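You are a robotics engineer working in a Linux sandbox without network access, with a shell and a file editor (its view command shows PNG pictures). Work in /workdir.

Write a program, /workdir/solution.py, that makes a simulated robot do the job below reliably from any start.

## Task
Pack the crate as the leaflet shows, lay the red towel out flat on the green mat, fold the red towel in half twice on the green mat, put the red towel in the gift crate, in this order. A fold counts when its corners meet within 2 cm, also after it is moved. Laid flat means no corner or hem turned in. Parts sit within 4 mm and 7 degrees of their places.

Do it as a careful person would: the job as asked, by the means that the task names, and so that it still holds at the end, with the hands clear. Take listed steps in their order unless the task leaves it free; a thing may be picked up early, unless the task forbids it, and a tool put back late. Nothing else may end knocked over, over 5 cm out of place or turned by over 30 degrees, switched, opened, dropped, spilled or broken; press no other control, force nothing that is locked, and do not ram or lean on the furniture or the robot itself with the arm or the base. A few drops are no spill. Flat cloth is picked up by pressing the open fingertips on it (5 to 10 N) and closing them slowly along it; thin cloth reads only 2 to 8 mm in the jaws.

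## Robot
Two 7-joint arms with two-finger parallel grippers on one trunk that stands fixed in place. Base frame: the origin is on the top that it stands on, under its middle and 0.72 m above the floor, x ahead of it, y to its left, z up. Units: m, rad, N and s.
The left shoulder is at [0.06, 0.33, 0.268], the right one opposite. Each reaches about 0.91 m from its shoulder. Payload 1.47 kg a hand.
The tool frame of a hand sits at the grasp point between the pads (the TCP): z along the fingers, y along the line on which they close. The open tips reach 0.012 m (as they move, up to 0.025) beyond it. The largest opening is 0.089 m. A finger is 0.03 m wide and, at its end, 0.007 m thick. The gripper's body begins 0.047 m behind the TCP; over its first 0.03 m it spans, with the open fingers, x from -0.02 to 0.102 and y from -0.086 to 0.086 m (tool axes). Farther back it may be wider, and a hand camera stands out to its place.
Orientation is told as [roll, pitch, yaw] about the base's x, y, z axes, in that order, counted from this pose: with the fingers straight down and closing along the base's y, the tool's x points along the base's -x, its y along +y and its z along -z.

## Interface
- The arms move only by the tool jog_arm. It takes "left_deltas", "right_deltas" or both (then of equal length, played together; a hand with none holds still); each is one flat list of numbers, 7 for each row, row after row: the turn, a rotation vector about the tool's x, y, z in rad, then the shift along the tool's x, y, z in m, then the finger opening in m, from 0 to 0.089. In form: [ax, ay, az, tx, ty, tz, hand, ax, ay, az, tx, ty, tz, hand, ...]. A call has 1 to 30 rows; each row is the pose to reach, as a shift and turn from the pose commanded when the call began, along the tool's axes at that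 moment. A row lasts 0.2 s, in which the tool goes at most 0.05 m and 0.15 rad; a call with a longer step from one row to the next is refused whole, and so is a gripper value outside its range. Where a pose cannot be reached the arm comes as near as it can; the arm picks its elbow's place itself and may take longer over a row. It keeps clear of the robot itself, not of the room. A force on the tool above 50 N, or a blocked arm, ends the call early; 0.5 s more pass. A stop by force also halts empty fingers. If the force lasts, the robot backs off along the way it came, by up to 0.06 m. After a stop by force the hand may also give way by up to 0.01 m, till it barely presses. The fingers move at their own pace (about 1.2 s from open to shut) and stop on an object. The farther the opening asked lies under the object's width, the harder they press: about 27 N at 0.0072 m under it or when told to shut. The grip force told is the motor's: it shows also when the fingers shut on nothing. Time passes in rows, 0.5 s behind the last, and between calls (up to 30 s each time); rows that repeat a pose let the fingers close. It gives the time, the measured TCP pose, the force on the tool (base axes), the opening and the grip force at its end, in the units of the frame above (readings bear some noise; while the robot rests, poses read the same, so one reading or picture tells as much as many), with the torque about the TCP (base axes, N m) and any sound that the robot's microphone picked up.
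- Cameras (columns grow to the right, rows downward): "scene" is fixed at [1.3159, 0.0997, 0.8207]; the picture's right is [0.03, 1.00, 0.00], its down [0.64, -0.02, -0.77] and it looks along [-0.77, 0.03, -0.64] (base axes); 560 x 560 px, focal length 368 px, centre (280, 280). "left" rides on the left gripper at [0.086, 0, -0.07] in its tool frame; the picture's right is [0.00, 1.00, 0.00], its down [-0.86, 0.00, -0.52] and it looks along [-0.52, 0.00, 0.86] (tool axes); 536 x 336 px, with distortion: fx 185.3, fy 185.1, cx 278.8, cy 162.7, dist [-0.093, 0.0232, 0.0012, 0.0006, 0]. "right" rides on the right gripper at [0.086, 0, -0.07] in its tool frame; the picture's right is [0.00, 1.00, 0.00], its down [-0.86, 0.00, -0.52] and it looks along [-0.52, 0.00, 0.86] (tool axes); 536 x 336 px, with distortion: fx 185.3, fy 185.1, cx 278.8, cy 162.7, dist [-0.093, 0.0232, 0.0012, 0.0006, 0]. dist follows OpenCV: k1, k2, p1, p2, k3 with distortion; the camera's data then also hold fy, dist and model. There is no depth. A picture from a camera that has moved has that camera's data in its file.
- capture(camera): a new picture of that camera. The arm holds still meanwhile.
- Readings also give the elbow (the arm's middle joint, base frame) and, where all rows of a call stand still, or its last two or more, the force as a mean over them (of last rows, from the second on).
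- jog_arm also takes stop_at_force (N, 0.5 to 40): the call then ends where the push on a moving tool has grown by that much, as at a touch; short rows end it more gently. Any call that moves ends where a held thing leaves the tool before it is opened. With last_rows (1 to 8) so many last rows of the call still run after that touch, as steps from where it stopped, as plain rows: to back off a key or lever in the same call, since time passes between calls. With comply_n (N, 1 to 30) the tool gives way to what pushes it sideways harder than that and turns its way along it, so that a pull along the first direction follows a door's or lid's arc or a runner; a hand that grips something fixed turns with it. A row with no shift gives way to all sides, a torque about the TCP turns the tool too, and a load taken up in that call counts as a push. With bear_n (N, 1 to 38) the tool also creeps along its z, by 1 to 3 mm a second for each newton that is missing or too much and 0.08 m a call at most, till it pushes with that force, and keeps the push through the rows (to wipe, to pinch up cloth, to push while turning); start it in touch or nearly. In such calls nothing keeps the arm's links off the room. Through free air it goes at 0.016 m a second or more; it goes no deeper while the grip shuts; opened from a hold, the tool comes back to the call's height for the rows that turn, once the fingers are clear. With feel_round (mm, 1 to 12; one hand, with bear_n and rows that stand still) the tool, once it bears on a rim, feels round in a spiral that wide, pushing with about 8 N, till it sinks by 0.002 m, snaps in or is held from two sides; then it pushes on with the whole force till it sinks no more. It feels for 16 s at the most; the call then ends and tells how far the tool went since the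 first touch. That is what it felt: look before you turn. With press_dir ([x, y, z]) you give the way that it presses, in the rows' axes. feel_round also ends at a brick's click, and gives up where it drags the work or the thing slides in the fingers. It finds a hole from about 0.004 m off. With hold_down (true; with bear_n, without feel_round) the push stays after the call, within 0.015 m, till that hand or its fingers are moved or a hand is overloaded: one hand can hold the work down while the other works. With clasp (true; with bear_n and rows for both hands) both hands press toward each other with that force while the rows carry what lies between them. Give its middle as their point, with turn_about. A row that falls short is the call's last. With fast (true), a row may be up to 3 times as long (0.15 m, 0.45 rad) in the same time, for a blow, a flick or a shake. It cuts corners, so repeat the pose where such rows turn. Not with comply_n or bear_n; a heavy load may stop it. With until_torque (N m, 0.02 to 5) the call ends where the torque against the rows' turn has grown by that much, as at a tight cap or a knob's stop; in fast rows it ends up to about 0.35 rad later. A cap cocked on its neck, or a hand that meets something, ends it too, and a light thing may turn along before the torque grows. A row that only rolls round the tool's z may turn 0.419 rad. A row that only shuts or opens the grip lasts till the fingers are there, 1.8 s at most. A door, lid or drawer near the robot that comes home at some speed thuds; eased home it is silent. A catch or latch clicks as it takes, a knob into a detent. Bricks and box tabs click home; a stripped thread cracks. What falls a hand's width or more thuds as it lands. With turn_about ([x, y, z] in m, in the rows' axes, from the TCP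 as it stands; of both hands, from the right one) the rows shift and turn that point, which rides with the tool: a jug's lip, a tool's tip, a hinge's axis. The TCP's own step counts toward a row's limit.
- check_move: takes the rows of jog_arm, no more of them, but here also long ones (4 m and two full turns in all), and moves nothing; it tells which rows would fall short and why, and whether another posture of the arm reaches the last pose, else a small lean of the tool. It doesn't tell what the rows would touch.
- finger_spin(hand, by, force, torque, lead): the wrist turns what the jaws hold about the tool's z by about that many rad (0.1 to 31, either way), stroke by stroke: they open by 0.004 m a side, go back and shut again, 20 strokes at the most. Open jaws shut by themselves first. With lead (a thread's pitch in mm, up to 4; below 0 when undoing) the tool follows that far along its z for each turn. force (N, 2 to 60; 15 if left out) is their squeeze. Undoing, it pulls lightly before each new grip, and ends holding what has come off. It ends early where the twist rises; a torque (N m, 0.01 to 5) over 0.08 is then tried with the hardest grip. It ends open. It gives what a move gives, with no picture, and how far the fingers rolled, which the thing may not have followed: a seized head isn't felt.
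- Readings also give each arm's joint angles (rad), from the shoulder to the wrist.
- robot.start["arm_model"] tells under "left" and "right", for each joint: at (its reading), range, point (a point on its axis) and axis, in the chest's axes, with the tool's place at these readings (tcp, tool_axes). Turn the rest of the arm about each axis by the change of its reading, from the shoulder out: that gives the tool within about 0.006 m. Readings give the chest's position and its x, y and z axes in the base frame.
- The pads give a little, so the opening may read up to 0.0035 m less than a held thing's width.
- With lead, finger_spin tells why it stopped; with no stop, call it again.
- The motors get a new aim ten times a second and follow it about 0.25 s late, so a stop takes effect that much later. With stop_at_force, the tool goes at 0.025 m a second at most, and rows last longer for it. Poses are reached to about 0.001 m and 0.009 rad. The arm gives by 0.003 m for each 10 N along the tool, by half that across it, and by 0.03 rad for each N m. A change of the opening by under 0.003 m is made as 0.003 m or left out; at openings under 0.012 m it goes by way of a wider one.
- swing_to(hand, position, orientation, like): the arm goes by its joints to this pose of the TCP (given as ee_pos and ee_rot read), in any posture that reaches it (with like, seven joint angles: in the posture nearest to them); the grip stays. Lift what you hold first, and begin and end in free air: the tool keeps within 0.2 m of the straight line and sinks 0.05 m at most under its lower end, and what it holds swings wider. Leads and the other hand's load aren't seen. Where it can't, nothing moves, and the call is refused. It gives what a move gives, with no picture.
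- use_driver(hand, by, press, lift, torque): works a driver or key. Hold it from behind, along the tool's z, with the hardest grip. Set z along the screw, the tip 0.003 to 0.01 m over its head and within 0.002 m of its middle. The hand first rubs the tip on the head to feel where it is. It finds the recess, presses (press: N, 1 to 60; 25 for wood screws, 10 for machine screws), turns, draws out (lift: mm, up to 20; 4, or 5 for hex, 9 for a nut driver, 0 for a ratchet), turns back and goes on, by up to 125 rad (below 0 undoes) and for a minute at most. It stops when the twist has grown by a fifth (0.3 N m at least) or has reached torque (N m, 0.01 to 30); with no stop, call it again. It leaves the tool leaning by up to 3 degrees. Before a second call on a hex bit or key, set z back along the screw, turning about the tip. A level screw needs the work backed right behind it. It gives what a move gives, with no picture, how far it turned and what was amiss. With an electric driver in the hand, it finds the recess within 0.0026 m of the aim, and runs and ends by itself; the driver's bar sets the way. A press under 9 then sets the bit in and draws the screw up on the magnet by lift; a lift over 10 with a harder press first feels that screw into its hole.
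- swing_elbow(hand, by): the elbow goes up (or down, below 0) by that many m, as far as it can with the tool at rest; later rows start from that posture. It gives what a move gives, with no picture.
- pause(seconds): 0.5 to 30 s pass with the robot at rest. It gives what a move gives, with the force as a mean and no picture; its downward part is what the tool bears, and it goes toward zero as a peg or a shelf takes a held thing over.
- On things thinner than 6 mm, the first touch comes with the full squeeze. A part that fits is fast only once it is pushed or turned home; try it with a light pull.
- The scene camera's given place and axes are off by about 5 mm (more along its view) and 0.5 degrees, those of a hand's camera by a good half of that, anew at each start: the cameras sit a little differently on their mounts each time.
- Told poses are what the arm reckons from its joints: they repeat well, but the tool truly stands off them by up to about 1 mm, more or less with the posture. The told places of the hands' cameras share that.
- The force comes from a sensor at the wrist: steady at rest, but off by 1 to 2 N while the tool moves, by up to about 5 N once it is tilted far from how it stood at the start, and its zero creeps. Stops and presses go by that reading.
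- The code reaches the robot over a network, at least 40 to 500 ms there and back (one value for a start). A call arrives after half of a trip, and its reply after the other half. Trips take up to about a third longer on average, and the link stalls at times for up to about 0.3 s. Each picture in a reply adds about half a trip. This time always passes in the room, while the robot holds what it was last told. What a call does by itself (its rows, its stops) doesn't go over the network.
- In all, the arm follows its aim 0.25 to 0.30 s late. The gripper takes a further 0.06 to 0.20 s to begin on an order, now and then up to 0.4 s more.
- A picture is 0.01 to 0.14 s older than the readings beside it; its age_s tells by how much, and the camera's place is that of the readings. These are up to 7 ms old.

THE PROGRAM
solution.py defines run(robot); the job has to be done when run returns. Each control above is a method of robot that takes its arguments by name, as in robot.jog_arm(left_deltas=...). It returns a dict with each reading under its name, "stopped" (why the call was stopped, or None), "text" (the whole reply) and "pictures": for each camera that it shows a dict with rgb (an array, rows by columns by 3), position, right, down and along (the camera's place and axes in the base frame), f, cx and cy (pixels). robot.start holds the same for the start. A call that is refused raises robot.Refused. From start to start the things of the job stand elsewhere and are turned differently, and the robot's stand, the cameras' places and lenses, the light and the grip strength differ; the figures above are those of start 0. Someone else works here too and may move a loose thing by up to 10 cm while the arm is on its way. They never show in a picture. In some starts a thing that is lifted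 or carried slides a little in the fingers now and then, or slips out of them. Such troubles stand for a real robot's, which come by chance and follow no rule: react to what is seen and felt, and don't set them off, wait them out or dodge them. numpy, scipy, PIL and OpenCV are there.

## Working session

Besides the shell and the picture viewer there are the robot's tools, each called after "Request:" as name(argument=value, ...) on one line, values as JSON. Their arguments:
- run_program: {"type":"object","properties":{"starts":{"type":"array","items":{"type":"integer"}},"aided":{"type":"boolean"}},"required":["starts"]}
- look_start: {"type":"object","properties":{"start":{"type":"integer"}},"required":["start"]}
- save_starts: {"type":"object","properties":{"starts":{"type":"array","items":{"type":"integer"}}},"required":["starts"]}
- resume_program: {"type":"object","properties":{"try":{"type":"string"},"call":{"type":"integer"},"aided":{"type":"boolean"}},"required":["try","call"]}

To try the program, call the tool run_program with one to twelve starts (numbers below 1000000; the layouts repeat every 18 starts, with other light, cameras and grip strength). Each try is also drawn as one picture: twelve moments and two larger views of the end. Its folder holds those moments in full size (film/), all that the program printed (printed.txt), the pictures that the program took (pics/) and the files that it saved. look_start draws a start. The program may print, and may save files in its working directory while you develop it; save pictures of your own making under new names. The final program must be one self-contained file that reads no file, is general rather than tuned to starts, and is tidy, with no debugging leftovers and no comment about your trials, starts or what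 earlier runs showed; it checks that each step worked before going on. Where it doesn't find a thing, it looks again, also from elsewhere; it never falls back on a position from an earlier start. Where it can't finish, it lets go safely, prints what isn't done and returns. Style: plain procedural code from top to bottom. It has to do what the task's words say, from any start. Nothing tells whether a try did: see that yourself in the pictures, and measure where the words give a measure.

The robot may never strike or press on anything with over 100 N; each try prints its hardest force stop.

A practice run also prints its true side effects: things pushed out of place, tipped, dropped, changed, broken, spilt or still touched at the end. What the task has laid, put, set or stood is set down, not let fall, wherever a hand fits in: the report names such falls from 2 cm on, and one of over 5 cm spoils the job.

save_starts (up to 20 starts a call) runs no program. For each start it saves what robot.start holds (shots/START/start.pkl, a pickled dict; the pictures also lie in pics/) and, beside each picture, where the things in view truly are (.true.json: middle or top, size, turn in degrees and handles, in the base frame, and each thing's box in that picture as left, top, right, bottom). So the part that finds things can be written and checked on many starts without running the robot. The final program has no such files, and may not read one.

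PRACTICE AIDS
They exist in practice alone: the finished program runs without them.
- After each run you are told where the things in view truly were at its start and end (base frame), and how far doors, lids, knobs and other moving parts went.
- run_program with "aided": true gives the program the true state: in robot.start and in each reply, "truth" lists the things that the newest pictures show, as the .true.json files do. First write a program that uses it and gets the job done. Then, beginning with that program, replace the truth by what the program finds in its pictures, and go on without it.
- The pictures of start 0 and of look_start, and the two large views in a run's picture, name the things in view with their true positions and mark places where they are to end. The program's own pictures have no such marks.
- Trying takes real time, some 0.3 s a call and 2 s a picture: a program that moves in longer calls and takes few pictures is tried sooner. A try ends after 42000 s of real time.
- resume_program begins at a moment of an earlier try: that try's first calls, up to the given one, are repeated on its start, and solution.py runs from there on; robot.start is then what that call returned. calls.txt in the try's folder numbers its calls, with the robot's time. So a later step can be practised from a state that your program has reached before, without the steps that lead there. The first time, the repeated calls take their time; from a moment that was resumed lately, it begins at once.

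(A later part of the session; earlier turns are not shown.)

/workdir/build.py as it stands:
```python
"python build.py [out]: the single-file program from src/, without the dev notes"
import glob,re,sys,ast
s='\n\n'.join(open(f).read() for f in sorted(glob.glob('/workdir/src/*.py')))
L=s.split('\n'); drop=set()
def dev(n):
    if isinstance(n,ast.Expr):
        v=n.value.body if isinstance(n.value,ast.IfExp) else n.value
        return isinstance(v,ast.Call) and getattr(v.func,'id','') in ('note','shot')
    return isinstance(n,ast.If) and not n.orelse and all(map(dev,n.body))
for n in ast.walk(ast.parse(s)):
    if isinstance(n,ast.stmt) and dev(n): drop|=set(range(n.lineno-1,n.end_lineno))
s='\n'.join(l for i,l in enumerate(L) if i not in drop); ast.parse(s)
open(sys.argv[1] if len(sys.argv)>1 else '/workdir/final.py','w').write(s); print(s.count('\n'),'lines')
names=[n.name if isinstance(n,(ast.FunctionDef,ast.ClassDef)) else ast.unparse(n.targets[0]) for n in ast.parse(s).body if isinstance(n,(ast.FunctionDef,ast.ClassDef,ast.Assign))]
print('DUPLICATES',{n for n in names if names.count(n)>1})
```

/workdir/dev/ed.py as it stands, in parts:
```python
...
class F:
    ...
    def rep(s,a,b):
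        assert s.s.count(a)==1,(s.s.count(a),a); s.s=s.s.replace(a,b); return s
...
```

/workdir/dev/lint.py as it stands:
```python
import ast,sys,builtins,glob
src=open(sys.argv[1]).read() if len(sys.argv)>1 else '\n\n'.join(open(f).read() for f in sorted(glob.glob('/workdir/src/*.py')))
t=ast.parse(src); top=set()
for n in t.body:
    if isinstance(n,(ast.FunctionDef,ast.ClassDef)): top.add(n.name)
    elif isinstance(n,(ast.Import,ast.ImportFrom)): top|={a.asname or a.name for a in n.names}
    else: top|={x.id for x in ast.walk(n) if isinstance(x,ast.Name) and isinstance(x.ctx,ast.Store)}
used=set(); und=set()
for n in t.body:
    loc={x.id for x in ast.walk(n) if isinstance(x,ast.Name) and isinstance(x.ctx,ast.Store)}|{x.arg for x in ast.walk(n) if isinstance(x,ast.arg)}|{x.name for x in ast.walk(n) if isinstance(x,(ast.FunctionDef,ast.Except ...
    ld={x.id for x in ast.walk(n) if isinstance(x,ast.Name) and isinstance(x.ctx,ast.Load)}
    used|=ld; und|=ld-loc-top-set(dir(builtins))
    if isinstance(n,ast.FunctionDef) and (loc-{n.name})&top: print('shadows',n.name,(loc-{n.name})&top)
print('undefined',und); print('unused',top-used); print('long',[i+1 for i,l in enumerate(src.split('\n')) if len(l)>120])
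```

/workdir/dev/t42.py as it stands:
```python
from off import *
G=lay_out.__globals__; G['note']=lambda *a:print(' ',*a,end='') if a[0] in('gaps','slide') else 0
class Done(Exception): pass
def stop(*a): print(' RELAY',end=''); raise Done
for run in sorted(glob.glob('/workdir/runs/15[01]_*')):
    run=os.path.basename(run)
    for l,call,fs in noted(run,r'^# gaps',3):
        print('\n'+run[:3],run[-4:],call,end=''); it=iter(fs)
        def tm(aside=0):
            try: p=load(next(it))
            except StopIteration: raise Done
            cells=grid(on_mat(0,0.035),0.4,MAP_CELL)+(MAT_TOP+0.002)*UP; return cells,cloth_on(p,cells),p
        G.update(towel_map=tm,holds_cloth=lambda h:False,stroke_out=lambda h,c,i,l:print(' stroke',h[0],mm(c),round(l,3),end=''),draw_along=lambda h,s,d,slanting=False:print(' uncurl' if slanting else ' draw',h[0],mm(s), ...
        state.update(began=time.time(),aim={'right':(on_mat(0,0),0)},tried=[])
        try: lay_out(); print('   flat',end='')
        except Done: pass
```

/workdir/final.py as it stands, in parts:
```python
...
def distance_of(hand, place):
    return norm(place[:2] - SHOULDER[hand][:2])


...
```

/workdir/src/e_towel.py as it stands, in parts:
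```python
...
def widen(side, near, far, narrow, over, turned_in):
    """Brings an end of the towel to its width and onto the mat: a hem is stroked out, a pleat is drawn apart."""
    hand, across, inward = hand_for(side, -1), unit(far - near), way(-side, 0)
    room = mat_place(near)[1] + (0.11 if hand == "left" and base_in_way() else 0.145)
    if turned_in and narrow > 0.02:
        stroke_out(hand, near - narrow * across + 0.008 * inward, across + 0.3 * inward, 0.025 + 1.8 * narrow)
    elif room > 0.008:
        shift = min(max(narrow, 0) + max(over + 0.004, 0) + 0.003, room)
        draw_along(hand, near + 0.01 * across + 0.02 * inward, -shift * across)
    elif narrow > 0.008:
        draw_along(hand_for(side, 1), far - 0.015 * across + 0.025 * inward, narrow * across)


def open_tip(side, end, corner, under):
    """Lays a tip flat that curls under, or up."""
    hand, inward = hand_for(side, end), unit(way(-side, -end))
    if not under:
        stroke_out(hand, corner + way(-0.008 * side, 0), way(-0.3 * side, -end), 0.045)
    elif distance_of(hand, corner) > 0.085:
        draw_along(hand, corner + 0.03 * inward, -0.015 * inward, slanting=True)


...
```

```bash
cd /workdir && cat > /tmp/ed31.py <<'EOF'
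import sys; sys.path.insert(0,'dev')
from ed import F
with F('e_towel.py') as f:
    f.rep('''    elif room > 0.008:
''','''    elif room > 0.008 and (room > narrow - 0.008 or over + narrow > 0.012):
''')
    f.rep('distance_of(hand, corner) > 0.085','distance_of(hand, corner) > 0.087')
EOF
python /tmp/ed31.py; (cd dev; python t42.py | sed 's/,0)/)/g' | grep "draw l (1..,1"; python dry.py 150_start2000 | grep -i "trouble\|error"; python dry.py 150_start2005 | grep -i "trouble\|error") 2>&1 | tail; python build.py; python dev/lint.py final.py | grep -v shadows; grep -n "note(\|shot(\|truth\|pickle\|open(" final.py | head; sed -n '/^def fingertips_on/,$p' final.py
```

```text
  File "/workdir/dev/dry.py", line 39, in <module>
    for fl in ([0,0,0.033,0],[0,0,0.015,0.015],[0.012,0.012,0,0]): T('touch%d'%side,lambda:touch_up(side,on_mat(side*0.197-0.006,-0.1+fl[2]+fl[3]),on_mat(side*0.197-0.015,0.17+fl[3]),np.array(fl),1))
                                                                   ~^^^^^^^^^^^^^^^^^^^^^^^^^^^^^^^^^^^^^^^^^^^^^^^^^^^^^^^^^^^^^^^^^^^^^^^^^^^^^^^^^^^^^^^^^^^^^^^^^^^^^^^^^^^^^^^^^^^^^^^^^^^^^^^^^^^
  File "/workdir/dev/dry.py", line 24, in T
    try: f()
         ~^^
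  File "/workdir/dev/dry.py", line 39, in <lambda>
    for fl in ([0,0,0.033,0],[0,0,0.015,0.015],[0.012,0.012,0,0]): T('touch%d'%side,lambda:touch_up(side,on_mat(side*0.197-0.006,-0.1+fl[2]+fl[3]),on_mat(side*0.197-0.015,0.17+fl[3]),np.array(fl),1))
                                                                                           ^^^^^^^^
NameError: name 'touch_up' is not defined. Did you mean: 'touch_mat'?
2355 lines
DUPLICATES {'hand_for'}
undefined set()
unused {'_', 'run'}
long []
def fingertips_on(hand, spot, facing):
    """The pose in which the shut fingers just touch the mat at a spot; leaning ones do so with their lower edge."""
    axes = reaching(hand, at_height(spot, 0.03) - 0.008 * along(bearing_of(hand, spot)), facing)
    spot = spot + 0.011 * np.clip(axes[2, 0] / 0.2, -1, 1) * axes[:, 0]
    lowest = 0.007 * abs(axes[2, 1]) + 0.015 * abs(axes[2, 0])
    return at_height(spot, MAT_TOP + lowest) - tip_length(0) * axes[:, 2], axes


def lift_off(hand):
    move(hand, aim(hand)[0] - 0.06 * aim(hand)[1][:, 2])
    back_off(hand)
    if hand == "right":
        stand_by(hand)


def stroke_out(hand, corner, inward, length):
    """Strokes the cloth outward over a length, up to a corner, with the shut fingers, and pats that down."""
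    while distance_of(hand, corner) < 0.09:
        corner = corner + 0.002 * inward
    place, axes = fingertips_on(hand, corner, way(0, 1))
    approach(hand, place + (length + 0.02) * inward + 0.06 * UP, axes, 0.0)
    move(hand, place + length * inward + 0.005 * UP, step=0.015)
    move(hand, place + 0.008 * inward + 0.0045 * UP, step=0.01)
    descend(hand, place[2] - 0.008, 3.0, step=0.001)
    lift_off(hand)


def draw_along(hand, spot, shift, slanting=False):
    """Draws the cloth along the mat by shift, with the shut fingers pressed on a spot.

    With slanting they come down against that way, which opens a tip that curls under.
    """
    place, axes = fingertips_on(hand, spot + shift, way(0, 1))
    start = place + 0.6 * shift if slanting else place - shift
    approach(hand, start + 0.04 * UP, axes, 0.0)
    if slanting:
        move(hand, start + 0.016 * UP, step=0.01)
        move(hand, place - shift + 0.006 * UP, step=0.004)
    descend(hand, place[2] - 0.008, 2.0, step=0.0015)
    move(hand, aim(hand)[0] + shift, step=0.003, bear_n=3.0, press_dir=list(-axes[2]))
    lift_off(hand)


def measure_corner(cells, cloth, signs):
    """Where the two hems at a corner of the spread towel would meet, and how much of that tip is missing."""
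    middle, axes, _ = frame_of(cells, cloth)
    out = ((cells[cloth] - middle) @ axes.T) * signs
    out = out[out.sum(1) > out.sum(1).max() - 0.03]
    return middle + (out.max(0) * signs) @ axes, (out.max(0).sum() - out.sum(1).max()) / 2 ** 0.5


def measure_end(side):
    """The near and far corner at one end of the towel; what their tips and its width lack, and its overhang."""
    cells, cloth, _ = towel_map(0.16 * side)
    (near, far), gaps = zip(*(measure_corner(cells, cloth, (side, end)) for end in (-1, 1)))
    return np.array([near, far]), np.r_[gaps, TOWEL[1] - norm(far - near), mat_place(far)[1] - MAT_SIZE[1] / 2]


def hand_for(side, end):
    return "left" if side > 0 or (end > 0 and base_in_way()) else "right"


def widen(side, near, far, narrow, over, turned_in):
    """Brings an end of the towel to its width and onto the mat: a hem is stroked out, a pleat is drawn apart."""
    hand, across, inward = hand_for(side, -1), unit(far - near), way(-side, 0)
    room = mat_place(near)[1] + (0.11 if hand == "left" and base_in_way() else 0.145)
    if turned_in and narrow > 0.02:
        stroke_out(hand, near - narrow * across + 0.008 * inward, across + 0.3 * inward, 0.025 + 1.8 * narrow)
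    elif room > 0.008 and (room > narrow - 0.008 or over + narrow > 0.012):
        shift = min(max(narrow, 0) + max(over + 0.004, 0) + 0.003, room)
        draw_along(hand, near + 0.01 * across + 0.02 * inward, -shift * across)
    elif narrow > 0.008:
        draw_along(hand_for(side, 1), far - 0.015 * across + 0.025 * inward, narrow * across)


def open_tip(side, end, corner, under):
    """Lays a tip flat that curls under, or up."""
    hand, inward = hand_for(side, end), unit(way(-side, -end))
    if not under:
        stroke_out(hand, corner + way(-0.008 * side, 0), way(-0.3 * side, -end), 0.045)
    elif distance_of(hand, corner) > 0.087:
        draw_along(hand, corner + 0.03 * inward, -0.015 * inward, slanting=True)


def smooth_out(view):
    """Touches up the spread towel; tells whether it then lies flat on the mat, and gives its last map.

    A tip that curls up seems to lack less from over the middle. The third time, the other remedy is tried.
    """
    for number in range(TOUCH_UPS + 1):
        if not spread_out(*view[:2], (0.02, 0.04), 0.05):
            break
        tips, faults = map(np.array, zip(measure_end(1), measure_end(-1)))
        amiss = faults > (FLAT if number else SMOOTH)
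        if not amiss.any():
            hems = np.linalg.norm(tips[0] - tips[1], axis=1)
            return hems.min() > TOWEL[0] - 0.02 and spread_out(*view[:2], 0.016, 0.018), view
        if number == TOUCH_UPS:
            break
        for side, corners_here, faults_here, amiss_here in zip((1, -1), tips, faults, amiss):
            if amiss_here[2:].any():
                widen(side, *corners_here, *faults_here[2:], (faults[:, 2].min() > 0.02) != (number == 2))
                continue
            for end, corner, gap, wrong in zip((-1, 1), corners_here, faults_here, amiss_here):
                if wrong:
                    under = measure_corner(*view[:2], (side, end))[1] > max(gap - 0.0035, 0.0085)
                    open_tip(side, end, corner, under != (number == 2))
        view = towel_map()
    return False, view


def spread_out(cells, cloth, short, over):
    """Whether the towel lies as a rectangle that lacks no more than short, and overhangs the mat by less than over."""
    middle, _, sides = frame_of(cells, cloth)
    full = cloth.sum() * MAP_CELL ** 2 / sides.prod()
    beyond = (np.abs(mat_place(cells[cloth])) - np.array(MAT_SIZE) / 2).max()
    return (sides > TOWEL - short).all() and full > 0.95 and beyond < over


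def lay_out():
    """Goes on spreading the towel till it lies flat on the mat; gives its map."""
    lays, troubles, failed = 0, 0, False
    while True:
        try:
            if failed:
                put_down()
            held, failed = holds_cloth("right"), False
            flat, view = (False, towel_map(0.03)) if held else smooth_out(towel_map())
            if flat:
                return view
            if out_of_time():
                put_down()
                break
            lays, hem = lays + 1, open_hem(*view)
            if hem and (lays < 5 or flat_hem(*hem[:2])):
                lay_by_hem(*hem)
            elif held:
                put_down()
            else:
                lays = 0
                lay_by_diagonal(view)
        except Trouble as trouble:
            troubles, failed = troubles + 1, True
            if troubles > 5:
                raise
            print("Once more:", trouble)
    raise Trouble("the towel could not be laid flat")


# ---------------------------------------------------------------- folding it and putting it away

def fold_once(cells, cloth, picture):
    """Lifts the towel by the ends of its middle row, so that the halves hang together, and trails them down."""
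    middle, axes, sides = frame_of(cells, cloth)
    flowers = (flowers_on(cells, cloth, picture) - middle) @ axes.T
    for hand, side in zip(HANDS, (1, -1)):
        end = np.array([side * (sides[0] / 2 - 0.018), 0.0])
        row = flowers[(abs(flowers - end) < (0.06, 0.013)).all(1), 1]
        end[1] = row.mean() if len(row) else 0.0
        pinch(hand, middle + end @ axes, axes[0], 0.05)
    direction, forth = unit(way(1, 0.06)), unit(way(0.06, -1))
    half = norm(held_at("left") - held_at("right")) / 2 * direction
    for far, z, leans, step in (
            (0.12, 0.14, (-0.3, -0.45), 0.03), (0.17, 0.19, (-0.5, -0.65), 0.03), (0.175, 0.16, (-0.5, -0.65), 0.03),
            (0.11, 0.115, (-0.3, -0.5), 0.015), (0.035, 0.04, (0.2, -0.2), 0.02), (0.0, 0.036, (0.4, -0.1), 0.006)):
        centre = on_mat(-0.018, -0.035, z) - far * forth
        carry({hand: (place, reaching(hand, place, direction, lean * forth))
               for hand, place, lean in zip(HANDS, (centre + half, centre - half), leans)}, step)
        if z > 0.18:
            state["now"] = state["robot"].pause(seconds=1.5)


def fold_again():
    """The left hand takes its end of the first fold round to the other end, which turns that half over.

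    It goes a little farther, which lifts the new fold off the mat, so that a finger can get at it.
    """
    left, right = (at_height(aim(hand)[0], 0) for hand in HANDS)
    right = right + 0.004 * unit(right - left)
    centre, half = (left + right) / 2, (left - right) / 2
    let_go(["right"], 0.028)
    stand_by("right")
    park("right")
    for angle, z, lean in ((0.25, 0.075, 0.15), (0.6, 0.075, 0.0), (1.0, 0.07, 0.0), (1.4, 0.06, 0.2),
                           (1.8, 0.056, 0.4), (2.2, 0.056, 0.5), (2.6, 0.056, 0.5), (2.9, 0.056, 0.5),
                           (np.pi + 0.03, 0.056, 0.5)):
        place = centre + np.cos(angle) * half + 0.95 * np.sin(angle) * np.cross(half, UP) + z * UP
        facing = turn(-angle * UP) @ unit(half)
        axes = reaching("left", place, facing, lean * np.cross(UP, facing))
        carry({"left": (place, axes)}, 0.016 if angle < 2.7 else 0.008)
    let_go(["left"], 0.02)


def check_fold(cells, cloth, most):
    """The frame of the folded towel. Corners that do not meet make its outline too large."""
    frame = _, _, sides = frame_of(cells, cloth)
    excess = sides - TOWEL / 2
    if (excess > most).any() or excess.min() < -0.015:
        raise Trouble("the corners of the folded towel do not meet")
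    return frame


def open_corner(cells, cloth, picture):
    """The folded towel's outermost corner, and where the flowers lie from it along the towel's axes."""
    axes = frame_of(cells, cloth)[1]
    corner = cells[cloth][np.argmax(cells[cloth] @ axes.T @ (-1, 0.35))]
    return corner, (flowers_on(cells, cloth, picture) - corner) @ axes.T


def top_slide(before, after):
    """How far the top layer's flowers have slid from the outermost corner, and how well they then match."""
    before, after = before[(abs(before) < (0.14, 0.122)).all(1)] @ (1, 1j), after @ (1, 1j)

    def match(guess):
        moved = before * np.exp(1j * guess[2]) + complex(*guess[:2])
        return np.exp(-(abs(moved[:, None] - after).min(1, initial=1.0) / 0.006) ** 2).mean()

    best = max(product(np.arange(-0.008, 0.025, 0.002), np.arange(-0.016, 0.037, 0.002),
                       np.arange(-0.12, 0.13, 0.02)), key=lambda guess: match(guess) - 0.5 * norm(guess[:2]))
    return np.array(best[:2]), match(best)


def draw_top(spot, facing, shift):
    """Draws the folded towel's top layer along by shift, with the shut fingers set lightly on a spot."""
    place, axes = fingertips_on("left", spot, facing)
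    travel("left", place + 0.032 * UP, axes, 0.1, 0.0)
    descend("left", place[2], 1.0, step=0.001)
    move("left", aim("left")[0] + shift, step=0.003)
    rise("left", 0.1)


def pat_spot(frame):
    """The spot just inside the folded towel's open corner."""
    middle, axes, sides = frame
    return middle + ((sides / 2 - 0.012) * (-1, 1)) @ axes


def pat_down(frame):
    """Presses the open corner flat, coming from inside: the topmost tip tends to curl up."""
    out, far = frame[1]
    place, axes = fingertips_on("left", pat_spot(frame), far)
    travel("left", place + 0.012 * (out - far) + 0.036 * UP, axes, 0.1, 0.0)
    move("left", place + 0.02 * UP, step=0.006)
    descend("left", place[2], 3.0, step=0.001)
    rise("left", 0.1)


def clamp_fold():
    """Takes all four layers at the middle of the last fold: one finger pins them, the other turns the fold up.

    A fold that lies too flat for that is lifted by drawing at the top layer. Gives the flowers as they lay before.
    """
    flowers = None
    for number, bite in enumerate((0.02, 0.02, 0.018, 0.021, 0.017, 0.034)):
        view = towel_map(-0.1)
        middle, (out, far), sides = check_fold(*view[:2], (0.013, 0.01))
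        flowers = open_corner(*view)[1] if flowers is None else flowers
        edge = middle + sides[0] / 2 * out
        travel("left", *viewpoint(at_height(edge, 0.2) + 0.05 * far, heading(-far), 0.1), 0.1, OPEN)
        cells = grid(edge, 0.1, MAP_CELL) + (MAT_TOP + 0.006) * UP
        band = (np.abs((cells - edge) @ np.c_[out, far]) < (0.016, 0.025)).all(-1)
        edge = edge + (cloth_on(look("left"), cells)[band].mean() - 0.5) * 0.032 * out
        gather("left", edge + (0.004 - bite / 2) * out, far, bite + 0.008, toward=-out)
        caught = opening("left")
        if 0.0035 < caught < 0.0065 or (number > 2 and caught > 0.0028):
            return flowers
        let_go(["left"], 0.03)
        if caught < 0.003 and number < 3:
            draw_top(middle + 0.015 * far, far, -0.006 * out)
    raise Trouble("the folded towel was not caught by all its layers")


def crate_view():
    return drawn_in("left", *viewpoint(at_height(shifted(state["crate"], 0, BAY_Y), 0.23), heading(way(0, -1)), 0.4))


def bay_map():
    """A grid round the large compartment, the towel's part of it and the picture."""
    state["asked"]["left"] = OPEN
    look_at_crate(crate_view)
    cells, picture = grid(shifted(state["crate"], 0, BAY_Y), 0.2, MAP_CELL) + (FLOOR + 0.006) * UP, look("left")
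    picture["free"] &= ~coloured(picture, "wood")
    return cells, cloth_on(picture, cells), picture


def in_bay(cells, reach):
    """Which cells lie within that reach, along and across, of the large compartment's middle."""
    middle, axes = level_frame(shifted(state["crate"], 0, BAY_Y))
    return (np.abs((cells - middle) @ axes)[..., :2] < reach).all(-1)


def stow():
    """Draws the folded towel by its last fold over the crate's wall into the large compartment."""
    look_at_crate(crate_view)
    pat_down(check_fold(*towel_map(-0.1)[:2], (0.013, 0.01)))
    flowers = clamp_fold()
    for x, z, lean, step in ((0.295, 0.06, 0.1, 0.015), (0.185, 0.095, 0.25, 0.02), (0.065, 0.095, 0.25, 0.015),
                             (-0.025, 0.08, 0.25, 0.012), (-0.072, 0.06, 0.1, 0.01), (-0.089, 0.046, 0.0, 0.008)):
        place, yaw = at_height(shifted(state["crate"], x, BAY_Y), z), state["crate"][2]
        axes = reaching("left", place, along(yaw + np.pi / 2), lean * along(yaw), level=True)
        carry({"left": (place, axes)}, step)
    let_go(["left"], 0.036)
    square_up(flowers)


def square_up(flowers):
    """Checks the towel in the crate and pats it down. A top layer that has slid, or shows a pleat, is drawn back."""
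    patted = False
    for number in range(6):
        view = cells, cloth, _ = bay_map()
        if not cloth.any() or in_bay(cells[cloth], (0.122, 0.1)).mean() < 0.99:
            raise Trouble("the towel does not lie in the crate")
        frame = _, axes, _ = check_fold(cells, cloth, (0.014, 0.016))      # from so near, the thick folds look wider
        corner, flowers_now = open_corner(*view)
        slide, match = top_slide(flowers, flowers_now)
        if match < (0.75 if number else 0.87):
            slide = np.array([max(slide[0], 0.014), slide[1]])
        if norm(slide) > (0.0135 if number else 0.0115):
            draw_top(corner + (slide + (0.055, -0.05)) @ axes, axes[1], -slide @ axes)
        elif patted or not in_bay(pat_spot(frame), (0.095, 0.08)):
            return
        else:
            pat_down(frame)
            patted = True
    raise Trouble("the corners of the towel no longer meet")


def take_back():
    """Fetches a towel that lies badly in the crate back onto the mat."""
    for span in (0.05, 0.07, 0.07):
        cells, cloth, _ = bay_map()
        inner = cells[(cv2.erode(cloth.astype(np.uint8), disc(8)) > 0) & in_bay(cells, (0.07, 0.06))]
        if not len(inner):
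            return
        middle = inner[np.argmin(np.linalg.norm(inner - inner.mean(0), axis=1))]
        gather("left", middle, along(state["crate"][2] + np.pi / 2), span)
        if holds_cloth("left"):
            drag_out("left")
            return
    raise Trouble("the towel could not be taken out of the crate again")


# ---------------------------------------------------------------- the job

ATTEMPTS = 6


def put_towel_away():
    for attempt in range(ATTEMPTS):
        try:
            if attempt:
                put_down()
                take_back()
            view = lay_out()
            fold_once(*view)
            fold_again()
            stow()
            return
        except (Trouble, state["robot"].Refused) as trouble:
            print("With the towel:", trouble)
            if out_of_time():
                break
    raise Trouble("the towel did not come to lie folded in the crate")


def withdraw():
    """Sets down what the hands still hold, opens them and takes them out of the way."""
    for hand in HANDS[::-1]:
        try:
            if grip_force(hand) > 5:
                descend(hand, 0.04, 3.0)
                set_fingers(hand, min(opening(hand) + 0.025, OPEN))
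            rise(hand, CARRY_HEIGHT)
            clear_away(hand)
        except (Trouble, state["robot"].Refused) as trouble:
            print(f"The {hand} hand stays where it is: {trouble}.")


def run(robot):
    state.update(robot=robot, now=robot.start, aim={}, asked=dict.fromkeys(HANDS, OPEN),
                 mount={hand: np.zeros(6) for hand in HANDS}, gains={hand: np.ones(3) for hand in HANDS},
                 places={}, feet={}, tried=[], chance=np.random.default_rng(0), began=time.time())
    undone = "packing the crate, and spreading, folding and packing the towel"
    try:
        pack_crate(survey(robot.start))
        undone = "spreading, folding and packing the towel"
        put_towel_away()
    except (Trouble, robot.Refused) as trouble:
        print(f"Not done: {undone} ({trouble}).")
    withdraw()
```

```bash
cd /workdir; grep -n "hand_for" src/*.py; wc -l src/*.py; cat build.py
```

```text
src/d_pack.py:468:def hand_for(name, place):
src/d_pack.py:479:        hand = hand_for(name, around)
src/d_pack.py:617:        last_seen = stand_aside(pick_up(hand_for(name, middle), name, frame), name)
src/d_pack.py:627:    if hand_for(name, place) == "right":
src/d_pack.py:662:    measure_boards(hand_for("long divider", rack), rack)
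src/e_towel.py:602:def hand_for(side, end):
src/e_towel.py:608:    hand, across, inward = hand_for(side, -1), unit(far - near), way(-side, 0)
src/e_towel.py:616:        draw_along(hand_for(side, 1), far - 0.015 * across + 0.025 * inward, narrow * across)
src/e_towel.py:621:    hand, inward = hand_for(side, end), unit(way(-side, -end))
   304 src/a_motion.py
   218 src/b_vision.py
   256 src/c_things.py
   671 src/d_pack.py
   693 src/e_towel.py
   197 src/f_fold.py
    52 src/g_run.py
  2391 total
"python build.py [out]: the single-file program from src/, without the dev notes"
import glob,re,sys,ast
s='\n\n'.join(open(f).read() for f in sorted(glob.glob('/workdir/src/*.py')))
L=s.split('\n'); drop=set()
def dev(n):
    if isinstance(n,ast.Expr):
        v=n.value.body if isinstance(n.value,ast.IfExp) else n.value
        return isinstance(v,ast.Call) and getattr(v.func,'id','') in ('note','shot')
    return isinstance(n,ast.If) and not n.orelse and all(map(dev,n.body))
for n in ast.walk(ast.parse(s)):
    if isinstance(n,ast.stmt) and dev(n): drop|=set(range(n.lineno-1,n.end_lineno))
s='\n'.join(l for i,l in enumerate(L) if i not in drop); ast.parse(s)
open(sys.argv[1] if len(sys.argv)>1 else '/workdir/final.py','w').write(s); print(s.count('\n'),'lines')
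names=[n.name if isinstance(n,(ast.FunctionDef,ast.ClassDef)) else ast.unparse(n.targets[0]) for n in ast.parse(s).body if isinstance(n,(ast.FunctionDef,ast.ClassDef,ast.Assign))]
print('DUPLICATES',{n for n in names if names.count(n)>1})
```

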